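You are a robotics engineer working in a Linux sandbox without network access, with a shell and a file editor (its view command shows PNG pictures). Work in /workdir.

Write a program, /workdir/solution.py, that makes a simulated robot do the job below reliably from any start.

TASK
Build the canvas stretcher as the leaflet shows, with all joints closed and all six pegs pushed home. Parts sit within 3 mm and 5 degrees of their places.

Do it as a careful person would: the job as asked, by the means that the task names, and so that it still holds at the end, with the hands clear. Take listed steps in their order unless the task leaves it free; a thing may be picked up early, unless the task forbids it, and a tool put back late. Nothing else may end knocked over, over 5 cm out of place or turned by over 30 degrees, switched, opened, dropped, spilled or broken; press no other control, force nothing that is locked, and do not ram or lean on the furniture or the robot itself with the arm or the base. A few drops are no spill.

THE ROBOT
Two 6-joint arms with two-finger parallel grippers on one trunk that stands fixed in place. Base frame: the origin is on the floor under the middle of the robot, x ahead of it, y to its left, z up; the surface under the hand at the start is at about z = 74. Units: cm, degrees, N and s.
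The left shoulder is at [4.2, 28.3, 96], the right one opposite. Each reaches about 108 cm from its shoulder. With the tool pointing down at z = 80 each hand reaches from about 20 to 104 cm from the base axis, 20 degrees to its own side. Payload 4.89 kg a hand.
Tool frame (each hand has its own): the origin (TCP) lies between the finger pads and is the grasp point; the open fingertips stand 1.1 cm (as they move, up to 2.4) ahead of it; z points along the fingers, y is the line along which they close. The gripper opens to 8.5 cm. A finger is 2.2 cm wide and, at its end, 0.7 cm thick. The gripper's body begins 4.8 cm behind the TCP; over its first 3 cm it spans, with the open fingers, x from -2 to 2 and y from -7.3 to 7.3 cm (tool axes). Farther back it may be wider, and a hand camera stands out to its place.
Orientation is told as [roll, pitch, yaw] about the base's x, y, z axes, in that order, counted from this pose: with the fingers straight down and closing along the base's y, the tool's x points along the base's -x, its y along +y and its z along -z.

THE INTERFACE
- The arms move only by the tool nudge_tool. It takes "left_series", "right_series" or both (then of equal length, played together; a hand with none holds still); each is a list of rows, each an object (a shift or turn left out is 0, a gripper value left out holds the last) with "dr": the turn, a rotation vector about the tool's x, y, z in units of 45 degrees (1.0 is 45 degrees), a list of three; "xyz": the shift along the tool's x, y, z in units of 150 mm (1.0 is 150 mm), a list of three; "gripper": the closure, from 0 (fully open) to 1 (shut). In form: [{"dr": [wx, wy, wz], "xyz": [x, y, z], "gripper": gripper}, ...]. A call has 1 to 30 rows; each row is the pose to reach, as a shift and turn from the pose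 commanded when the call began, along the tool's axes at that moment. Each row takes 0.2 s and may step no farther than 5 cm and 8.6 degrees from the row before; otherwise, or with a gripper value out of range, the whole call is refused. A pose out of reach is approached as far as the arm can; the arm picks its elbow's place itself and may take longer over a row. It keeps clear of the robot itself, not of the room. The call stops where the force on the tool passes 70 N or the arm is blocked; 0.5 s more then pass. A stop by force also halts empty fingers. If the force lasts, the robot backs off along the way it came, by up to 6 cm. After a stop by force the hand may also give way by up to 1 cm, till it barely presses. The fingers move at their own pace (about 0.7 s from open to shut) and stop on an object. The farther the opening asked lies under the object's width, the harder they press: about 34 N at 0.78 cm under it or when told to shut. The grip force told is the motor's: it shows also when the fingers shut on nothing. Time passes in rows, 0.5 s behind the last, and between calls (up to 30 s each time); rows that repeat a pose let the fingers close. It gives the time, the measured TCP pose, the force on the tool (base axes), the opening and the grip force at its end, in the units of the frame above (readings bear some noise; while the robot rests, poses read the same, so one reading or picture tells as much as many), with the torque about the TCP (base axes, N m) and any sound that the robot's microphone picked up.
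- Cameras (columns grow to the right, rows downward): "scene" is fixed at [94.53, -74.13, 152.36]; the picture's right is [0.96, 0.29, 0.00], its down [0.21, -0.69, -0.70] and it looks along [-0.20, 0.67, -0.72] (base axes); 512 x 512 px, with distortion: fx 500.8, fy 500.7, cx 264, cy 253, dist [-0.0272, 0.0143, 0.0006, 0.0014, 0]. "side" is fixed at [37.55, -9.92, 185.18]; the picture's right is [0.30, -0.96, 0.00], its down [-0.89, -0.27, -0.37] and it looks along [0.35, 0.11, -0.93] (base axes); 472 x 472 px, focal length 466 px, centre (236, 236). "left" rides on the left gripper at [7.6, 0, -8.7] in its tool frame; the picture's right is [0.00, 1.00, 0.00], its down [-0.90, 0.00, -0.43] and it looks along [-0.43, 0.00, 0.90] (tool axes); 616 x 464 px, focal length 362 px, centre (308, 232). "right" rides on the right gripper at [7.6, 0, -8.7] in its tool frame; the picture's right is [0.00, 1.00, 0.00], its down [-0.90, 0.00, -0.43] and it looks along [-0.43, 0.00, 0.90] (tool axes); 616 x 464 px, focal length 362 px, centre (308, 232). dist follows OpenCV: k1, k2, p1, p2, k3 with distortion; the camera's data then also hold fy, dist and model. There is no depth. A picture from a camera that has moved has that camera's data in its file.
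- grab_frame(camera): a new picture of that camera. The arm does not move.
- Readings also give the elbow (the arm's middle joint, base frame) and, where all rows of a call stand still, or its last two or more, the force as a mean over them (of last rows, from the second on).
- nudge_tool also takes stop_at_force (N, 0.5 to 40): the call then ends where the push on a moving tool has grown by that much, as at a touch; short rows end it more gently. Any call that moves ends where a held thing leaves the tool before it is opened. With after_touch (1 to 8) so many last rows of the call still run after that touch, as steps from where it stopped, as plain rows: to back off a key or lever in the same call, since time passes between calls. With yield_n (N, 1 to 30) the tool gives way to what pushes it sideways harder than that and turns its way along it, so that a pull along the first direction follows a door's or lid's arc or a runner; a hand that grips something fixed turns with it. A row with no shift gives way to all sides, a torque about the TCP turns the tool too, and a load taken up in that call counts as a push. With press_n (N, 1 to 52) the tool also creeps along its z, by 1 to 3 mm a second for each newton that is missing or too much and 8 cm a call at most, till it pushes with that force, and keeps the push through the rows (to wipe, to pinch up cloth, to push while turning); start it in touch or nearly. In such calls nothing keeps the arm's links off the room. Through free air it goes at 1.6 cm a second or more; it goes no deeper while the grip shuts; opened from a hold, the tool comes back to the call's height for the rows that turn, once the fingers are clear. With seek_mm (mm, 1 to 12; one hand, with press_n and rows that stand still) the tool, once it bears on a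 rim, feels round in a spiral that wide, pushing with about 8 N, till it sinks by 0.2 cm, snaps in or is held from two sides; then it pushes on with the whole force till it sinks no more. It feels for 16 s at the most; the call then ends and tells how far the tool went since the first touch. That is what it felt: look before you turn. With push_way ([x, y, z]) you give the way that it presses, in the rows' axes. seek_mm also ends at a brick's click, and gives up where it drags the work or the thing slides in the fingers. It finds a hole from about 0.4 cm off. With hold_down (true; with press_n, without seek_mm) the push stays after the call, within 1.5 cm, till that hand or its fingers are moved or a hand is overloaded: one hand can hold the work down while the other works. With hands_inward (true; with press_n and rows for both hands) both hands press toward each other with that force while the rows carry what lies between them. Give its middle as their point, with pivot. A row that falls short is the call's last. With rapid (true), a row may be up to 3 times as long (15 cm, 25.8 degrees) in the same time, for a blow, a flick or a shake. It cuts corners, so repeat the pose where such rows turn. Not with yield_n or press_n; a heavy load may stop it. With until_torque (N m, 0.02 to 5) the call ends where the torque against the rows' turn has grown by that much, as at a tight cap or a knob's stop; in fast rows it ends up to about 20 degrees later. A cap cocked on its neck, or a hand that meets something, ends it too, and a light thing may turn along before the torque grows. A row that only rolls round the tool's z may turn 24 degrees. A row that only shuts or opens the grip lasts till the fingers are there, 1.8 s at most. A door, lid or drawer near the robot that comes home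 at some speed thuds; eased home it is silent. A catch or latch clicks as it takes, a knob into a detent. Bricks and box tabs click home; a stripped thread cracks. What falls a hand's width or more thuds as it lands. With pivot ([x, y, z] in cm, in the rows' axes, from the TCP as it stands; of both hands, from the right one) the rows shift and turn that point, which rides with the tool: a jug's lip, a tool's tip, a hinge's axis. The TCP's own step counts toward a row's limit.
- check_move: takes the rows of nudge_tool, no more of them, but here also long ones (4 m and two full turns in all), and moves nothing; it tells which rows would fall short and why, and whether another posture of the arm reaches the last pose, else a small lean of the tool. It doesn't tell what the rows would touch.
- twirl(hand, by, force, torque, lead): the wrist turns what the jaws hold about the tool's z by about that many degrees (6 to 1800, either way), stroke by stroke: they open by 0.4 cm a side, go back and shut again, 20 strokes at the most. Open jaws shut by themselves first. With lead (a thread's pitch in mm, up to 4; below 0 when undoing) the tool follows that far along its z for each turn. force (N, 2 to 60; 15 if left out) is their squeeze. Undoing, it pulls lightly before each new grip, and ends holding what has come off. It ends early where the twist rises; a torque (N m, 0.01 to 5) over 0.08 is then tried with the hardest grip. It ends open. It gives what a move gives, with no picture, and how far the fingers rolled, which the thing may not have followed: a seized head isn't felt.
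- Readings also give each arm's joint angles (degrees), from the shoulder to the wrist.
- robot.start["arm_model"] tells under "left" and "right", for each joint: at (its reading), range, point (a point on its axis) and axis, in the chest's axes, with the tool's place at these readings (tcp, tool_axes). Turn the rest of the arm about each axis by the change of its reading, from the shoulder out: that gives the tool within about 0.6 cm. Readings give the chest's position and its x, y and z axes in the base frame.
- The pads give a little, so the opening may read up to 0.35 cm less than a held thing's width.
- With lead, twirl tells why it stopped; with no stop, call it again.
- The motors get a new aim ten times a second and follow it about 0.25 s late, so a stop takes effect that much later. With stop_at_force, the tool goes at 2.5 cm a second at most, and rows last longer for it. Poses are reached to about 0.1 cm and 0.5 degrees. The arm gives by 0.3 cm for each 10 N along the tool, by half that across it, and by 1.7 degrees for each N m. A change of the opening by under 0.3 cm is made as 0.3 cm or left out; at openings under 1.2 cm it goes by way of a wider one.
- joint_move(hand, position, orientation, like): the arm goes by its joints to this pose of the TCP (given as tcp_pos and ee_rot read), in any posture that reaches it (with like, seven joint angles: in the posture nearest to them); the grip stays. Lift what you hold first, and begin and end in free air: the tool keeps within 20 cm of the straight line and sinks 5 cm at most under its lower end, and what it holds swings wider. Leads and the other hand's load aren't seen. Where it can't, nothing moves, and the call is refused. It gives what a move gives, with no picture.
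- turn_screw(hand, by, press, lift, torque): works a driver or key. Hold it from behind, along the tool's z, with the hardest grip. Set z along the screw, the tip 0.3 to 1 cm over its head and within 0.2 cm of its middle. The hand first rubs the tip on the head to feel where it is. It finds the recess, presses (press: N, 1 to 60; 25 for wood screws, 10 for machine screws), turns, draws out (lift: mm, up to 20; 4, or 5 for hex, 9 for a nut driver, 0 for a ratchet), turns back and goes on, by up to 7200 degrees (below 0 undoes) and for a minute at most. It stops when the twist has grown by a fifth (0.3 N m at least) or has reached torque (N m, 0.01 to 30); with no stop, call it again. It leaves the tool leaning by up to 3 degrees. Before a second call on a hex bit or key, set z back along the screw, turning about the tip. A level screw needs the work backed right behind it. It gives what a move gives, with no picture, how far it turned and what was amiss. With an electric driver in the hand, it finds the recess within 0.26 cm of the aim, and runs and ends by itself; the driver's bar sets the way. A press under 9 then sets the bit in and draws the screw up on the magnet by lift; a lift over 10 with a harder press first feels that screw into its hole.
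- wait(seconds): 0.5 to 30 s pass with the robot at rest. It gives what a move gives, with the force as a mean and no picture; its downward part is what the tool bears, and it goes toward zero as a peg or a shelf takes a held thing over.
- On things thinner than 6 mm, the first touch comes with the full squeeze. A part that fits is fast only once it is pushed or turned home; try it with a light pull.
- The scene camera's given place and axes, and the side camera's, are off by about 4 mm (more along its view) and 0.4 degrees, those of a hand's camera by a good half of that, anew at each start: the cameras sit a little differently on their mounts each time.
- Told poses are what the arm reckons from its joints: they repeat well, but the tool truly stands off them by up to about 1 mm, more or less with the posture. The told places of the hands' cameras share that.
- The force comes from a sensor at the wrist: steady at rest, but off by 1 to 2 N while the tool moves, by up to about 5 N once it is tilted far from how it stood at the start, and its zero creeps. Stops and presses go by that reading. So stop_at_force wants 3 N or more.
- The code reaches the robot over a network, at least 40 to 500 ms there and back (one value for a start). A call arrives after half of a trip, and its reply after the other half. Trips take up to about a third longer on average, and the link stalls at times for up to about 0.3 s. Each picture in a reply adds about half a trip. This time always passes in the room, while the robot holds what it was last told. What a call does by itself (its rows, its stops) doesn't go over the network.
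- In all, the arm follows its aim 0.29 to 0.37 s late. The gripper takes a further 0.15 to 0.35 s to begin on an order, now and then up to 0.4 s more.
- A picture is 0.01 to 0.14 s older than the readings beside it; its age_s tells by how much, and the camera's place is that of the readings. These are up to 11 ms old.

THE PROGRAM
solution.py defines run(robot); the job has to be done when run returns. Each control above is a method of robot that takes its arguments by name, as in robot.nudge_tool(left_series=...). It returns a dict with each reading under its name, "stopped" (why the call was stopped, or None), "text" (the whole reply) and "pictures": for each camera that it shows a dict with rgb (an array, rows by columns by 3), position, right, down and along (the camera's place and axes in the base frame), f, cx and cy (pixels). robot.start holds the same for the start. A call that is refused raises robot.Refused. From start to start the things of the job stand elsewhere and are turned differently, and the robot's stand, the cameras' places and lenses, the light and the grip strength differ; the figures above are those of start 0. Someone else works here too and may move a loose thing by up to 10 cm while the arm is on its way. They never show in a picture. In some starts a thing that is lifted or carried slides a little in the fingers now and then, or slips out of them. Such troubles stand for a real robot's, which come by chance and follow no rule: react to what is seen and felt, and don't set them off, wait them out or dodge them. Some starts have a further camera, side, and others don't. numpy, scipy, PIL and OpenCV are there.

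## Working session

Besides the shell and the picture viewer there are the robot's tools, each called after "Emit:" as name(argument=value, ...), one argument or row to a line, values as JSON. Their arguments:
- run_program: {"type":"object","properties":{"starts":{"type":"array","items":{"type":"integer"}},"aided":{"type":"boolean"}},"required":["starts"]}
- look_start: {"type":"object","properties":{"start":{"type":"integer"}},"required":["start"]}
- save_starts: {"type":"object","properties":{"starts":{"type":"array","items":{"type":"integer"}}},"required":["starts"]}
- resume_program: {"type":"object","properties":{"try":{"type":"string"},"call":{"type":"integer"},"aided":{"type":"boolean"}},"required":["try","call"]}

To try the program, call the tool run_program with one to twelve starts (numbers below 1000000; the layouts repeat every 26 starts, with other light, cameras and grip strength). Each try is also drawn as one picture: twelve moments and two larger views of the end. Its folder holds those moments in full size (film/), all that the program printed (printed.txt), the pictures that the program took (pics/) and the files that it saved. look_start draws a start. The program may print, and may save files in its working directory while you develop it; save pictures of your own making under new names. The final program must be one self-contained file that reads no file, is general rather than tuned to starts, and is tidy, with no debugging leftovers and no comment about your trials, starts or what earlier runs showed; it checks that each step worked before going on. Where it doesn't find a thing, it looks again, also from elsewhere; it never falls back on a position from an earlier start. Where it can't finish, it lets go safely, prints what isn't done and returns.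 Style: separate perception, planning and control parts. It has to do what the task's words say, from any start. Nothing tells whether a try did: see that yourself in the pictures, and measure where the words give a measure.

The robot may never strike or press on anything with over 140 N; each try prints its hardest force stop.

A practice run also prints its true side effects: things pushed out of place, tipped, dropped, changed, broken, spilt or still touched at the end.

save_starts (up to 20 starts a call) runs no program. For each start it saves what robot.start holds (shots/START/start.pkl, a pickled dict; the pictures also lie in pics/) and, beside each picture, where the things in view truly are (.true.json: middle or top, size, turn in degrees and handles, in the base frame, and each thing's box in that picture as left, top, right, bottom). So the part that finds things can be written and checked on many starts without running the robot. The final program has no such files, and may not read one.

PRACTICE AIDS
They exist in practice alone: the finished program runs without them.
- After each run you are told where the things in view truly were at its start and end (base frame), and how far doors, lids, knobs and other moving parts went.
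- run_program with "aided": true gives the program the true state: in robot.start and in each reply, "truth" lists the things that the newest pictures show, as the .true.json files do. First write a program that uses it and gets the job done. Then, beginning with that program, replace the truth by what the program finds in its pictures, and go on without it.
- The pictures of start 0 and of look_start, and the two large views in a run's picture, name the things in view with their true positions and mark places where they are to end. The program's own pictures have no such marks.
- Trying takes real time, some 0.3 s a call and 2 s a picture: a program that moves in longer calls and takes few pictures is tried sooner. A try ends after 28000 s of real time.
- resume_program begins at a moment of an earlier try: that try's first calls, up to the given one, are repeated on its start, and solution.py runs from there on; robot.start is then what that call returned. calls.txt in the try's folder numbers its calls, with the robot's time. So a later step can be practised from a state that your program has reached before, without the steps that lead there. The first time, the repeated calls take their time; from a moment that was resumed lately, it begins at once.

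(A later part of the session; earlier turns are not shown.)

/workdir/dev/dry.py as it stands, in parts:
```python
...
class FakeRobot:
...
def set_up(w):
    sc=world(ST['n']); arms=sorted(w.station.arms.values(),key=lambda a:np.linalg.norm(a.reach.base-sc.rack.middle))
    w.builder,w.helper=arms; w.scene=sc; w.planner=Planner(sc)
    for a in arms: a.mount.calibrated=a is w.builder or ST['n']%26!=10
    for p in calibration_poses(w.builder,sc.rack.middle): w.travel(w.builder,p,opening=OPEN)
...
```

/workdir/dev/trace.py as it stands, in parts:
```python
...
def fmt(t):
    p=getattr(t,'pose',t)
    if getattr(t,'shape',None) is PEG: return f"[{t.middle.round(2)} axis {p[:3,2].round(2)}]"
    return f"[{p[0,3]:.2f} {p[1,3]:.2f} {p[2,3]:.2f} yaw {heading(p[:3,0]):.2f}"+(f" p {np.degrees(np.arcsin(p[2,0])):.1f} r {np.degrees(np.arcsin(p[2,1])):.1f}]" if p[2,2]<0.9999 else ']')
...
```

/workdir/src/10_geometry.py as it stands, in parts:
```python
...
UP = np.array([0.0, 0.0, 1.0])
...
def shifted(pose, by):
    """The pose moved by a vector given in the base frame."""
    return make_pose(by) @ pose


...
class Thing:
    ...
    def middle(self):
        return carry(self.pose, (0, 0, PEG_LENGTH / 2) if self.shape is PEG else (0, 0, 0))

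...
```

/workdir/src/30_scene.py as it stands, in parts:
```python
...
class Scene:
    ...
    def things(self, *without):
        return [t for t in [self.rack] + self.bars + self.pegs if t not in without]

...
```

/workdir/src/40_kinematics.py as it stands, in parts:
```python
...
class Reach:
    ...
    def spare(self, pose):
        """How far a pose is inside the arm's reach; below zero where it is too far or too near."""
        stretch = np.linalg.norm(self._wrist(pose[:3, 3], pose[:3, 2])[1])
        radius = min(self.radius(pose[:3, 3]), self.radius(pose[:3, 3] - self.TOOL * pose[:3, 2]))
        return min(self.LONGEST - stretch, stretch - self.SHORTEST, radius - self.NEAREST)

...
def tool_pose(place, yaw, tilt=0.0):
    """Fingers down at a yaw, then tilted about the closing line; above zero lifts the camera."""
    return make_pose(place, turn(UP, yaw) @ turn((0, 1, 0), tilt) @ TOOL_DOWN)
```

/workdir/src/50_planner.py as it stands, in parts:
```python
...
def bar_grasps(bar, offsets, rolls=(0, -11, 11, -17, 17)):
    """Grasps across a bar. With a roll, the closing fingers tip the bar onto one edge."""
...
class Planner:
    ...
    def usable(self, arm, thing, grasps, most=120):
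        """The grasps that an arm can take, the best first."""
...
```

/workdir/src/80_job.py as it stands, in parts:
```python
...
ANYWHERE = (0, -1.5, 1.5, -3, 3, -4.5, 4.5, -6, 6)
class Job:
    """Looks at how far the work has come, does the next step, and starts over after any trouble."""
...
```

```bash
cd /workdir; cat dev/lib.py; cat dev/dry.py; cat dev/t11.py
```

```text
import glob,sys,pickle
sys.path.insert(0,'/workdir/dev')
exec(''.join(open(f).read() for f in sorted(glob.glob('/workdir/src/*.py'))))
np.set_printoptions(precision=3,suppress=True,linewidth=200)
import base as _b, data
def toolpose(st,h): return make_pose(st[h+'_tcp_pos'],_b.rot(*st[h+'_ee_rot']))
def draw(view,things,others=(),scale=2,reach=0.1):
    im=np.clip(view.rgb,0,255).astype(np.uint8); im[view.open==0]=im[view.open==0]//2+np.array([0,40,0],np.uint8)
    im=cv2.resize(im,None,fx=scale,fy=scale,interpolation=cv2.INTER_CUBIC)
    for t in things:
        o=[x for x in list(things)+list(others) if x is not t]
        sets=[peg_outline(view,t,o)] if t.shape is PEG else [box_outline(view,t,o),hole_outline(view,t,o)]
        for _,px,_ in sets:
            for p in px: cv2.circle(im,tuple(np.round(((p+0.5)*scale-0.5)*16).astype(int).tolist()),16,(255,0,255),-1,cv2.LINE_AA,4)
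    return im
def show(ims,cols=2,name='a'):
    ims=list(ims)
    while len(ims)%cols: ims.append(ims[0]*0)
    cv2.imwrite(f'/workdir/view/{name}.png',np.vstack([np.hstack(ims[i:i+cols]) for i in range(0,len(ims),cols)])[:,:,::-1])
def load(run,n,mount=None):
    d=pickle.load(open(f'/workdir/runs/{run}/snap_{n}.pkl','rb'))
    if mount is None:
        mount=Mount(d['mount'][0]); mount.correction=d['mount'][1]; mount.calibrated=True
    h=d['hand']; return View(d['pic'],d['gains'],mount,toolpose(d['last'],h),d['last'][h+'_width'])
def fmt(t):
    p=t.pose; return f"[{p[0,3]:.3f} {p[1,3]:.3f} {p[2,3]:.3f} yaw {heading(p[:3,0]):.2f} pitch {np.degrees(np.arcsin(p[2,0])):.2f} roll {np.degrees(np.arcsin(p[2,1])):.2f}]"
def resid(v,t,others=()):
    pts,nr,fd,w,n=match_edges(v,t,list(others),0.2)
    W=carry(t.pose,pts); r=np.sum((fd-v.project(W))*nr,1)*v.depth(W)/362
    g={}
    for p,x,ww in zip(pts,r,w):
        if ww>1.2: k='hole%d'%round(p[0]/10)
        elif abs(p[0])>14.99 or abs(abs(p[0])-8.7)<.005 or abs(abs(p[0])-11.75)<.005: k='end%.1f%s'%(p[0],'T' if p[2]>0 else 'B')
        else: k='y%.1f%s'%(p[1],'T' if p[2]>0 else 'B')
        g.setdefault(k,[]).append(x)
    return ' '.join(f'{k}:{np.median(x):.3f}({len(x)})' for k,x in sorted(g.items()) if len(x)>2)
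SH={s.name:s for s in (LONG,SHORT,RACK,PEG)}
def snap(run,n): return pickle.load(open(f'/workdir/runs/{run}/snap_{n}.pkl','rb'))
def things(run,n): return [Thing(SH[a],b) for a,b in snap(run,n)['things']]
def scene_of(run,n):
    T=things(run,n); s=Scene(T[0]); s.bars=[t for t in T if t.shape in (LONG,SHORT)]; s.pegs=[t for t in T if t.shape is PEG]; return s
def terr(t,truth):
    c=[x for x in truth or () if t.shape.name.split()[0] in x['name']]
    if not c: return ''
    x=min(c,key=lambda x:np.linalg.norm(np.subtract(x['centre'],t.middle))); return f"err {np.round(t.middle-x['centre'],2)} tilt {x['tilt']}"
def survey_views(run,last):
    """views of the survey that ended with snap `last` (no calibration in between)"""
    ns=list(range(last-9,last+1)); d={'left':[],'right':[]}
    for n in ns: d[snap(run,n)['hand']].append(load(run,n))
    return d,[x for n in ns for x in snap(run,n)['truth'] or ()]
"""Dry run of the planning: python dry.py [-v] [-s slips] seeds..."""
from lib import *
import time, traceback, lib
VERB='-v' in sys.argv
class FakeRobot:
    Refused=RuntimeError
    def __init__(s,n): s.start=data.start(n%26)
def world(n):
    T=data.things(n%26); b=[t for t in T if 'board' in t['name']]
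    yaw=-45 if n%26==10 else 0
    import json
    c=BOARDS.get(n%26) or (b[0]['centre'] if b else (79,-1))
    rack=Thing(RACK,flat_pose(c[0],c[1],RACK_Z,yaw)@flat_pose(0,-37,0)); sc=Scene(rack)
    for t in T:
        c=np.array(t['centre'])
        if 'bar' in t['name']:
            p=flat_pose(*c,t['yaw']+90*('long' in t['name']))
            if t['tilt']>5:
                p=max((p@make_pose(axes=turn((1,0,0),k*t['tilt'])) for k in (-1,1)),key=lambda q:q[:3,2]@((c-sc.board.middle)*(1,0,0)))
            sc.bars.append(Thing(LONG if 'long' in t['name'] else SHORT,p))
        elif 'peg' in t['name']:
            ax=UP if t['tilt']<20 else -UP if t['tilt']>160 else level(RNG.uniform(0,360))
            sc.pegs.append(Thing(PEG,peg_pose(c+0.8*ax,ax)))
    return sc
BOARDS={4:(84,-6),10:tuple(np.array([32.53,-79.22])+37*level(45)[:2])}
LOG=[]; ST={}
def say(*a):
    LOG.append(' '.join(map(str,a)))
    if VERB: print(LOG[-1],flush=True)
def warn(*a):
    m=' '.join(map(str,a))
    if not ST['warn'] or ST['warn'][-1][:30]!=m[:30]: ST['warn'].append(m); say('  WARN',m)
Arm.pose=property(lambda s:s.__dict__.get('_pose') if '_pose' in s.__dict__ else make_pose(s._reading("tcp_pos"),Rotation.from_euler("xyz",s._reading("ee_rot"),degrees=True).as_matrix()@TOOL_DOWN))
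Arm.opening=property(lambda s:s.__dict__.get('_open',8.5))
class FV:
    def __init__(s,arm): s.tool=arm.pose; s.pose=arm.pose@arm.mount.told
Arm.view=lambda s,p=None:FV(s)
def drop(w,arm):
    th=w.load.thing; sc=w.scene; at=arm.pose@w.held
    for k in range(400):
        if th.shape is PEG:
            xy=at[:3,3]*(1,1,0)+RNG.normal(0,2.0,3)*(1,1,0); ax=-UP if RNG.random()<0.15 else level(RNG.uniform(0,360))
            if sc.on_site(xy)[0]<-17.5: continue
            fl=top_at(xy,[sc.board]+sc.solids()); p=peg_pose(xy+(fl+(0.6 if ax[2] else 0.7))*UP,ax)
            pts=carry(p,np.r_[PEG_HEAD_RINGS[::3],PEG_SHANK_RINGS[::6]])
            if room(pts,sc.things(th)+[sc.board])<-0.01: continue
        else:
            p=flat_pose(*(at[:2,3]+RNG.normal(0,0.5+k/100,2)),BAR_Z,heading(at[:3,0])+RNG.normal(0,5))
            if room(carry(p,body_points(th.shape)),sc.things(th))<0 or abs(sc.on_site(p[:3,3])[0])>15: continue
        th.pose=p; arm._open=0; say('  SLIP',th.shape.name,th.middle.round(1),p[:3,2].round(1)); raise Trouble('slip')
def play(s,poses,opening=None,**o):
    w=ST['w']; ST['calls']+=1; ST['time']+=0.2*len(poses)+0.7
    for a,b in zip([s.aim]+poses,poses):
        d=difference(a,b)
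        if d[0]>5 or d[1]>8.6: warn('STEP',d)
    if opening is not None:
        s._open=max(opening,ST.get('width',0) if len(poses)==5 and difference(poses[0],poses[-1])[0]==0 else 0)
    for i,p in enumerate(poses):
        if s.reach.spare(p)<-1.2 or abs(s.reach.roll(p))>175: warn('REACH',s.name,p[:3,3].round(1),round(s.reach.spare(p),1),round(s.reach.roll(p)),ST['step'])
        s._pose=p
        if w.scene and w.scene.bars and (i%3==0 or i==len(poses)-1) and p[2,3]<92 and ST['step'] not in ('nudge_peg','press_peg'):
            pts=carry(p,hand_points(round(s.opening,1))); pts=pts[pts[:,2]<81]
            skip=[ST.get('target')]+(w.scene.bars if ST['step'] in ('seat_first',) else [])
            if room(pts,w.scene.things(*skip),0.5)<0: warn('HAND HITS',ST['step'],p[:3,3].round(1))
            if w.load and ST['step'] in ('park','bring','lay_out_peg','clear_round'):
                if room(carry(p@w.held,body_points(w.load.thing.shape)),w.scene.things(w.load.thing),0.5)<-0.1: warn('LOAD HITS',ST['step'],p[:3,3].round(1))
        if w.load and ST['slip'] and (p@w.held)[2,3]>78.5 and RNG.random()<0.15 and ST['step'] in ('park','bring','lay_out_peg','set_peg'):
            ST['slip']=False; s.aim=p; drop(w,s)
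    s.aim=poses[-1]; return False
Arm._play=play
Arm.press=lambda s,f:s.pose
def set_up(w):
    sc=world(ST['n']); arms=sorted(w.station.arms.values(),key=lambda a:np.linalg.norm(a.reach.base-sc.rack.middle))
    w.builder,w.helper=arms; w.scene=sc; w.planner=Planner(sc)
    for a in arms: a.mount.calibrated=a is w.builder or ST['n']%26!=10
    for p in calibration_poses(w.builder,sc.rack.middle): w.travel(w.builder,p,opening=OPEN)
Worker.set_up=set_up
def survey(w):
    if ST.pop('nudged',None) is not None: pass
    for arm,pose in w.planner.survey_poses(w.builder,w.helper): w.travel(arm,pose,opening=OPEN)
Worker.survey=survey
Worker.expect=lambda *a:None
Worker.refit_together=lambda *a:None
Scene.fit_flat=lambda s,t,*a:(laid_flat(t),1,100)
Scene.fit_bar=lambda s,t,v:(t,1,100)
lib.match_pegs=lambda point,v,s,pegs:(1,[p for p in ST['w'].scene.pegs if p not in pegs])
lib.fit_peg=lambda p,*a:(p,1,100)
lib.fit_held_peg=lambda p,v:p
_take=Worker.take
def take(w,t):
    ST['width']=t.grasp.width; ST['target']=t.thing; ST['slip']=RNG.random()<ST['rate']
    say('    take',t.arm.name,t.thing.shape.name,t.thing.middle.round(1),'->',t.goal[:3,3].round(1),f'cost {t.grasp.cost:.1f} lean {slope(-t.grasp.tool[:3,2]):.0f} w {t.grasp.width}')
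    _take(w,t); ST['width']=0
Worker.take=take
_rel=Worker.release
def rel(w):
    th=w.load.thing; _rel(w)
    if th.shape is PEG and 110<slope(th.pose[:3,2])<170:
        ax=unit(th.pose[:3,2]*(1,1,0)); th.pose=peg_pose(th.head*(1,1,0)+(BOARD_Z+0.7)*UP-0.3*ax,ax)
    if ST['step']=='join_second':
        st=Progress(w.scene); th.pose=shifted(th.pose,-st.second_holes()[1,1]*st.frame[:3,1])
Worker.release=rel
_stroke=Planner.stroke
def stroke(s,arm,peg):
    r=_stroke(s,arm,peg)
    if r: peg.pose=shifted(peg.pose,unit(r[1][:3,3]-r[0][:3,3])*1.6); peg.pose=shifted(peg.pose,(top_at(peg.head,[s.scene.board]+s.scene.solids())-carry(peg.pose,PEG_HEAD_RINGS)[:,2].min())*UP)
    return r
Planner.stroke=stroke
def wrap_step(name):
    f=getattr(Job,name)
    def g(s,*a,**k):
        old=ST['step']; ST['step']=name; c=ST['calls']
        say(' >',name,*[x.middle.round(1) for x in a if isinstance(x,Thing)][:1])
        try: return f(s,*a,**k)
        finally:
            ST['step']=old
            if ST['calls']>c: ST['count'][name]=ST['count'].get(name,0)+1
    setattr(Job,name,g)
for _n in ('park','bring','make_room','lay_out_peg','nudge_peg','clear_round','set_peg','seat_first','join_short','join_second','press_peg'): wrap_step(_n)
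_print=print
def one(n,rate):
    global RNG
    RNG=np.random.default_rng(n); LOG.clear(); ST.clear(); ST.update(n=n,warn=[],calls=0,time=0,step='',rate=rate,slip=False,count={})
    job=Job(FakeRobot(n)); ST['w']=job.worker; t0=time.time(); tr=[]
    def pr(*a,**k):
        if str(a[0]).startswith('Looking'):
            tr.append(a[0][15:]); LOG.append(a[0])
            if sys.exc_info()[0] is not Trouble: _print(traceback.format_exc())
        if VERB: _print(*a,**k)
    lib.print=pr
    try: job.run(); res='OK'
    except FAULTS as e: res='FAIL '+job.left_to_do()
    job.worker.withdraw()
    from collections import Counter
    odd={k:v for k,v in ST['count'].items() if k in ('make_room','lay_out_peg','nudge_peg','clear_round','park')}
    print(n,res,f"cpu {time.time()-t0:.0f}",odd,dict(Counter(tr)),ST['warn'][:3],flush=True)
    open(f'/tmp/dry_{n}.txt','w').write('\n'.join(LOG)+'\n'); pickle.dump([(t.shape.name,t.pose) for t in job.scene.things()],open(f'/tmp/dry_{n}.pkl','wb'))
if __name__=='__main__':
    a=[x for x in sys.argv[1:] if x!='-v']; rate=0
    if a[0]=='-s': rate=float(a[1]); a=a[2:]
    for n in a: one(int(n),rate)
from dry import *
import dry
n=int(sys.argv[1]); dry.RNG=np.random.default_rng(n); ST.update(n=n,warn=[],calls=0,time=0,step='',rate=0,slip=False,count={})
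job=Job(FakeRobot(n)); ST['w']=job.worker; job.worker.set_up(); sc=job.scene; arm=job.worker.builder; pl=job.planner
T=[Thing(SH[a],b) for a,b in pickle.load(open(f'/tmp/dry_{n}.pkl','rb'))]; sc.bars=T[1:6]; sc.pegs=T[6:]
peg=Progress(sc).loose_pegs()[0]; print(peg.middle,peg.pose[:3,2],[b.middle.round(1) for b in sc.bars])
G=list(raising_grasps(peg)); print('grasp side',[round(pl.standing_cost(arm,g.tool,g,(peg,)),1) for g in G],[round(arm.reach.roll(g.tool)) for g in G])
for hole in sc.rack.holes:
    for g in G[::2]:
        o=''
        for _,goal in job.upright_goals(hole,0.75):
            t=goal@inverse(g.held)
            o+='R' if arm.reach.spare(shifted(t,6*UP))<0 else 'W' if not arm.reach.reaches(t) else 'c' if pl.hand_cost(arm,t,(g.opening,),peg)==np.inf else '.'
        print(hole[:2],sc.peg_in(hole) is None,o,round(slope(-t[:3,2])))
```

```bash
cd /workdir; grep -h -E "< take.* w 3\.[0-9]+ .*lean (9|1[0-3]|1[6-9]|2[0-7]) " runs/*/printed.txt | cut -c1-200 | head; cat > /tmp/t.py <<'E'
from dry import *
import dry
n=19; dry.RNG=np.random.default_rng(n); ST.update(n=n,warn=[],calls=0,time=0,step='',rate=0,slip=False,count={})
job=Job(FakeRobot(n)); ST['w']=job.worker; job.worker.set_up(); sc=job.scene; arm=job.worker.helper; pl=job.planner
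T=things('018_start19',51); sc.rack.pose=T[0].pose; sc.bars=T[1:6]; sc.pegs=T[6:]
bar=max(sc.bars,key=lambda b:b.middle[0]); print(fmt(bar),arm.reach.base)
for g in pl.usable(arm,bar,bar_grasps(bar,ANYWHERE))[:8]:
    print(round(g.cost,1),g.tool[:3,3],g.tool[:3,2],g.opening,arm.reach.spare(g.tool),arm.reach.spare(shifted(g.tool,6*UP)))
for lean in (0,5,8,11,14,17,20,25,30,35,40):
    o=[]
    for z in (77.5,83.5):
        r=max(r for r in np.arange(80,115,0.1) if arm.reach.spare(tool_pose(np.r_[arm.reach.base[:2]+(r,0),z],0,-lean))>=0 or arm.reach.spare(tool_pose(np.r_[arm.reach.base[:2]+(r,0),z],0,lean))>=0)
        o.append(round(r,1))
    print(lean,o)
E
cd dev; PYTHONPATH=. python /tmp/t.py
```

```text
 308   < take #60 right w 3.4 open 5.4 cost 2.8 at [61.23 26.37 77.36] yaw 90 lean 23 F [-0.7 -1.3 -0.2]
 320   < take #61 right w 3.4 open 5.4 cost 2.7 at [61.25 29.99 77.37] yaw 90 lean 24 F [-0.7  0.   2.2]Traceback (most recent call last):
  File "/tmp/t.py", line 1, in <module>
    from dry import *
  File "/workdir/dev/dry.py", line 2, in <module>
    from lib import *
  File "/workdir/dev/lib.py", line 3, in <module>
    exec(''.join(open(f).read() for f in sorted(glob.glob('/workdir/src/*.py'))))
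    ~~~~^^^^^^^^^^^^^^^^^^^^^^^^^^^^^^^^^^^^^^^^^^^^^^^^^^^^^^^^^^^^^^^^^^^^^^^^^
  File "<string>", line 10, in <module>
ModuleNotFoundError: No module named 'cv2'
```

```bash
cd /workdir/dev; which -a python python3; python3 -c "import cv2; print(cv2.__version__)"; echo $PYTHONPATH; PYTHONPATH=.:$PYTHONPATH python /tmp/t.py
```

```text
/bin/python
/bin/python3
4.12.0
[103.018 27.080 75.800 yaw 93.30 pitch -0.00 roll 0.00] [ 6.   41.99 96.  ]
11.6 [102.089  27.026  78.199] [ 0.292  0.017 -0.956] 5.4 1.3854051714211977 0.978520470152759
11.6 [102.089  27.026  78.199] [ 0.292  0.017 -0.956] 5.4 1.3854051714211977 0.978520470152759
11.9 [102.003  28.523  78.199] [ 0.292  0.017 -0.956] 5.4 1.7160583915455305 1.3077300517218617
12.0 [102.003  28.523  78.199] [ 0.292  0.017 -0.956] 5.4 1.7160583915455305 1.3077300517218617
12.4 [101.916  30.021  78.199] [ 0.292  0.017 -0.956] 5.4 2.022796893539251 1.6130800863058
12.4 [102.175  25.528  78.199] [ 0.292  0.017 -0.956] 5.4 1.031100429345969 0.6257122142770157
12.4 [101.916  30.021  78.199] [ 0.292  0.017 -0.956] 5.4 2.022796893539251 1.6130800863058
12.5 [102.175  25.528  78.199] [ 0.292  0.017 -0.956] 5.4 1.031100429345969 0.6257122142770157
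0 [np.float64(91.9), np.float64(91.3)]
5 [np.float64(94.1), np.float64(93.5)]
8 [np.float64(95.3), np.float64(94.8)]
11 [np.float64(96.5), np.float64(96.0)]
14 [np.float64(97.7), np.float64(97.2)]
17 [np.float64(98.8), np.float64(98.4)]
20 [np.float64(99.8), np.float64(99.5)]
25 [np.float64(101.4), np.float64(101.3)]
30 [np.float64(102.9), np.float64(102.9)]
35 [np.float64(104.1), np.float64(104.2)]
40 [np.float64(105.2), np.float64(105.4)]
```

```bash
cd /workdir; cat dev/x.py | head -60; cat dev/ed.py; cat dev/sv.py; cd dev; cat > /tmp/t.py <<'E'
from lib import *
for n in range(26):
    T=data.things(n)
    o=[f"{t['name']} {t['centre']} tilt {t['tilt']} yaw {t['yaw']}" for t in T if 'bar' in t['name'] and (t['tilt']>2 or t['centre'][0]>92)]
    print(n,o)
E
PYTHONPATH=.:$PYTHONPATH python /tmp/t.py
```

```text
import pickle
np.set_printoptions(precision=3,suppress=True,linewidth=200)
def truth_things(r):
    out=[]
    for t in r.get('truth') or []:
        c=t['centre']
        if 'long' in t['name']: out.append(Thing(LONG,flat_pose(*c,t['yaw']+90)))
        elif 'short' in t['name']: out.append(Thing(SHORT,flat_pose(*c,t['yaw'])))
        elif 'peg' in t['name']: out.append(Thing(PEG,flat_pose(c[0],c[1],c[2]-1.4,0)))
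    return out
def near(ts,shape,p): return min((t for t in ts if t.shape is shape),key=lambda t:np.linalg.norm(t.middle[:2]-p))
def fmt(t):
    p=t.pose; return f"[{p[0,3]:.3f} {p[1,3]:.3f} {p[2,3]:.3f} yaw {heading(p[:3,0]):.2f} pitch {np.degrees(np.arcsin(p[2,0])):.2f} roll {np.degrees(np.arcsin(p[2,1])):.2f}]"
_n=[0]
def snap(arm,name=None):
    p=arm.station.picture(arm.name); _n[0]+=1
    pickle.dump({'pic':p,'last':{k:v for k,v in arm.station.readings.items() if k!='pictures'},'mount':(arm.mount.told,arm.mount.correction),'gains':arm.station.gains[arm.name],'hand':arm.name},open(f'snap_{name or _n[0]}.pkl','wb'))
    return arm.view(p)
def calib(arm,t,others,z=86):
    V=[]
    for dx,dy,dz,yaw in ((0,0,0,-135),(0,0,0,-45),(0,0,0,45),(0,0,0,135),(-6,7,3,0),(-6,-7,3,0),(4,0,8,0)):
        arm.move(tool_pose(t.middle*(1,1,0)+(dx,dy,z+dz),yaw),opening=8.5); V.append(snap(arm))
    t,q=calibrate_mount(arm.mount,V,t,others); arm.mount.calibrated=True
    print('calib',to_twist(arm.mount.correction),fmt(t),q); return t
IN_HAND=np.array([1.0,0.05,0.3,0.3,3.0,0.5])
def sub(path, old, new, count=1):
    path='/workdir/'+path
    s=open(path).read()
    assert s.count(old)>=1, (path, old)
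    open(path,'w').write(s.replace(old,new,count))
G,V,S,C,K,P,A,W,J,T=('src/10_geometry.py','src/20_view.py','src/25_search.py','src/30_scene.py','src/40_kinematics.py','src/50_planner.py','src/60_arm.py','src/70_worker.py','src/80_job.py','dev/trace.py')
import sys,pickle,cv2,numpy as np
# usage: sv.py out run scale names...
out,run,sc=sys.argv[1],sys.argv[2],float(sys.argv[3])
ims=[]
for n in sys.argv[4:]:
    rotate=n.endswith('r'); n=n.rstrip('r')
    im=pickle.load(open(f'{run}/snap_{n}.pkl','rb'))['pic']['rgb']
    if rotate: im=im[::-1,::-1]
    ims.append(cv2.resize(im,None,fx=sc,fy=sc,interpolation=cv2.INTER_CUBIC))
c=2 if len(ims)>1 else 1
if len(ims)>4:c=3
while len(ims)%c: ims.append(ims[0]*0)
cv2.imwrite(f'view/{out}.png',np.vstack([np.hstack(ims[i:i+c]) for i in range(0,len(ims),c)])[:,:,::-1])
0 []
1 ['short stretcher bar [93.7, 31.5, 75.8] tilt 0 yaw -88.0']
2 ['short stretcher bar [94.3, 32.7, 75.8] tilt 0 yaw 87.0']
3 []
4 ['short stretcher bar [97.5, 32.4, 75.8] tilt 0 yaw -122.0']
5 ['short stretcher bar [94.2, 34.4, 75.8] tilt 0 yaw -64.0']
6 ['short stretcher bar [94.7, 23.1, 75.8] tilt 0 yaw -90.0']
7 []
8 []
9 ['short stretcher bar [62.1, 30.0, 75.5] tilt 24 yaw -90.0', 'short stretcher bar [92.7, 35.6, 75.8] tilt 0 yaw 47.0']
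10 []
11 []
12 ['long stretcher bar [94.4, -35.5, 75.8] tilt 0 yaw 94.0', 'short stretcher bar [94.4, 33.7, 75.8] tilt 0 yaw -131.0']
13 ['short stretcher bar [94.0, 29.0, 75.8] tilt 0 yaw -55.0']
14 ['short stretcher bar [61.9, 26.3, 75.5] tilt 21 yaw -90.0']
15 []
16 []
17 ['short stretcher bar [93.1, 36.6, 75.8] tilt 0 yaw -104.0']
18 []
19 ['short stretcher bar [103.1, 27.1, 75.8] tilt 0 yaw 93.0']
20 ['short stretcher bar [93.5, 33.2, 75.8] tilt 0 yaw -37.0']
21 ['short stretcher bar [94.0, 29.0, 75.8] tilt 0 yaw -90.0']
22 []
23 []
24 []
25 []
```

```bash
cd /workdir; grep -n -A9 -E "^ (30[0-9]|310) > seat_first" runs/018_start10/printed.txt | cut -c1-170 | head -30; awk '$1>=280 && $1<=360 || $1 !~ /^[0-9]+$/' runs/018_start10/printed.txt | sed -n 1,400p | grep -v -E "^ {10}" | cut -c1-170 | head -30; grep -n -A8 "survey #" runs/018_start10/printed.txt | cut -c1-150 | tail -42
```

```text
63: 310 > seat_first [39.13 -73.02 75.80 yaw -44.89][37.07 -75.00 75.80 yaw -44.79]
64- 312   < inspect #54 right long bar [39.12 -72.94 75.80 yaw -44.88] err [-0.08  0.06 -0.  ] tilt 0
65- 321   < take #55 right w 3.38 open 5.4 cost 5.1 at [ 30.96 -64.85  77.5 ] yaw -45 lean 0 F [-0.2  1.1 -0.2]
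66-Looking again: things are not where they were
67- 329 > recover 
68- 331 > survey 
69- 351 < survey #67 
70-          peg rack[32.72 -79.40 76.60 yaw -44.73]
71-          long bar[61.35 -50.77 75.80 yaw -44.99]
72-          long bar[37.13 -74.89 75.80 yaw -44.97]
 282   < line_up #48 [ 0.072  0.03   0.     0.     0.    -0.004]
 289 < join_short #49 A [-6.63 1.83 75.80 yaw -0.14] rack [32.67 -79.52 76.60 yaw -44.77] gaps {1: -0.057}
 289 > seat_first [32.43 -70.36 75.80 yaw -44.92][37.06 -75.10 75.80 yaw -44.77]
 291   < inspect #50 right long bar [32.45 -70.33 75.80 yaw -44.93] err [ 0.05  0.07 -0.  ] tilt 0
 300   < take #51 right w 3.38 open 5.4 cost 4.6 at [ 26.13 -63.96  77.47] yaw -45 lean 0 F [-0.7 -0.2  0.4]
 310   < review #53 A [0.08 4.58 75.80 yaw -0.10] rack [32.68 -79.42 76.60 yaw -44.79] gaps {1: 0.082}
 310 > seat_first [39.13 -73.02 75.80 yaw -44.89][37.07 -75.00 75.80 yaw -44.79]
 312   < inspect #54 right long bar [39.12 -72.94 75.80 yaw -44.88] err [-0.08  0.06 -0.  ] tilt 0
 321   < take #55 right w 3.38 open 5.4 cost 5.1 at [ 30.96 -64.85  77.5 ] yaw -45 lean 0 F [-0.2  1.1 -0.2]
Looking again: things are not where they were
 329 > recover 
 331 > survey 
 351 < survey #67 
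 351 > join_short 1
Looking again: the grip on a long bar failed
The stretcher is built: all joints are closed and all six pegs are home.
4:  39 < survey #19 
5-          peg rack[32.52 -79.16 76.60 yaw -45.13]
6-          long bar[61.44 -48.87 75.80 yaw -21.12]
7-          long bar[38.69 -68.93 75.80 yaw 117.84]
8-          short bar[78.67 -20.38 75.80 yaw 32.70]
9-          short bar[88.76 -35.85 75.80 yaw 41.28]
10-          short bar[79.85 -31.90 75.80 yaw 44.92]
11-          [ 44.3 -53.7  76.3]/0 [ 45.7 -61.2  76.3]/0 [ 39.2 -52.9  76.3]/0 [ 40.9 -59.   76.3]/0 [ 28.6 -70.5  76.3]/0 [ 21.3 -70.8  76.3]/0
12-  39 > set_peg peg rack
--
69: 351 < survey #67 
70-          peg rack[32.72 -79.40 76.60 yaw -44.73]
71-          long bar[61.35 -50.77 75.80 yaw -44.99]
72-          long bar[37.13 -74.89 75.80 yaw -44.97]
73-          short bar[88.82 -35.85 75.80 yaw 41.48]
74-          short bar[78.69 -20.38 75.80 yaw 32.88]
75-          short bar[55.75 -74.96 75.80 yaw 45.42]
76-          [ 35.2 -85.5  76.4]/0 [ 34.4 -77.6  76.4]/0 [ 38.7 -81.9  76.4]/0 [ 26.7 -77.   76.4]/0 [ 30.9 -81.2  76.4]/0 [ 30.2 -73.3  76.4]/0
77- 351 > join_short 1
--
137: 685 < survey #118 
138-          peg rack[32.78 -79.38 76.60 yaw -44.90]
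139-          long bar[61.11 -54.33 75.80 yaw -42.74]
140-          long bar[37.19 -75.02 75.80 yaw -44.73]
141-          short bar[44.37 -67.72 75.80 yaw 45.57]
142-          short bar[34.90 -58.35 75.80 yaw 45.59]
143-          short bar[53.83 -77.07 75.80 yaw 45.25]
144-          [ 34.3 -77.7  76.4]/0 [ 38.7 -81.9  76.4]/0 [ 35.2 -85.6  76.4]/0 [ 30.2 -73.4  76.4]/0 [ 30.9 -81.3  76.4]/0 [ 26.6 -77.   76.4]/0
145- 685 > bring long bar[61.11 -54.33 75.80 yaw -42.74]
--
212: 932 < survey #149 
213-          peg rack[32.68 -79.42 76.60 yaw -44.81]
214-          long bar[37.20 -75.11 75.80 yaw -44.77]
215-          long bar[51.70 -60.55 75.80 yaw -44.69]
216-          short bar[35.00 -58.44 75.80 yaw 45.18]
217-          short bar[53.84 -77.18 75.80 yaw 45.11]
218-          short bar[44.44 -67.82 75.80 yaw 45.17]
219-          [ 51.7 -60.6  76.5]/0 [ 61.2 -69.9  76.5]/0 [ 42.2 -51.2  76.5]/0 [ 46.6 -84.6  76.5]/0 [ 37.1 -75.2  76.5]/0 [ 27.5 -65.8  76.5]/0
220- 932 A [0.16 1.74 75.80 yaw 0.04] rack [32.68 -79.42 76.60 yaw -44.81] gaps {-1: -0.012, 1: -0.05, 0: -0.024} tips [0.02, 0.02, 0.0] B [[0.04, 0.0
```

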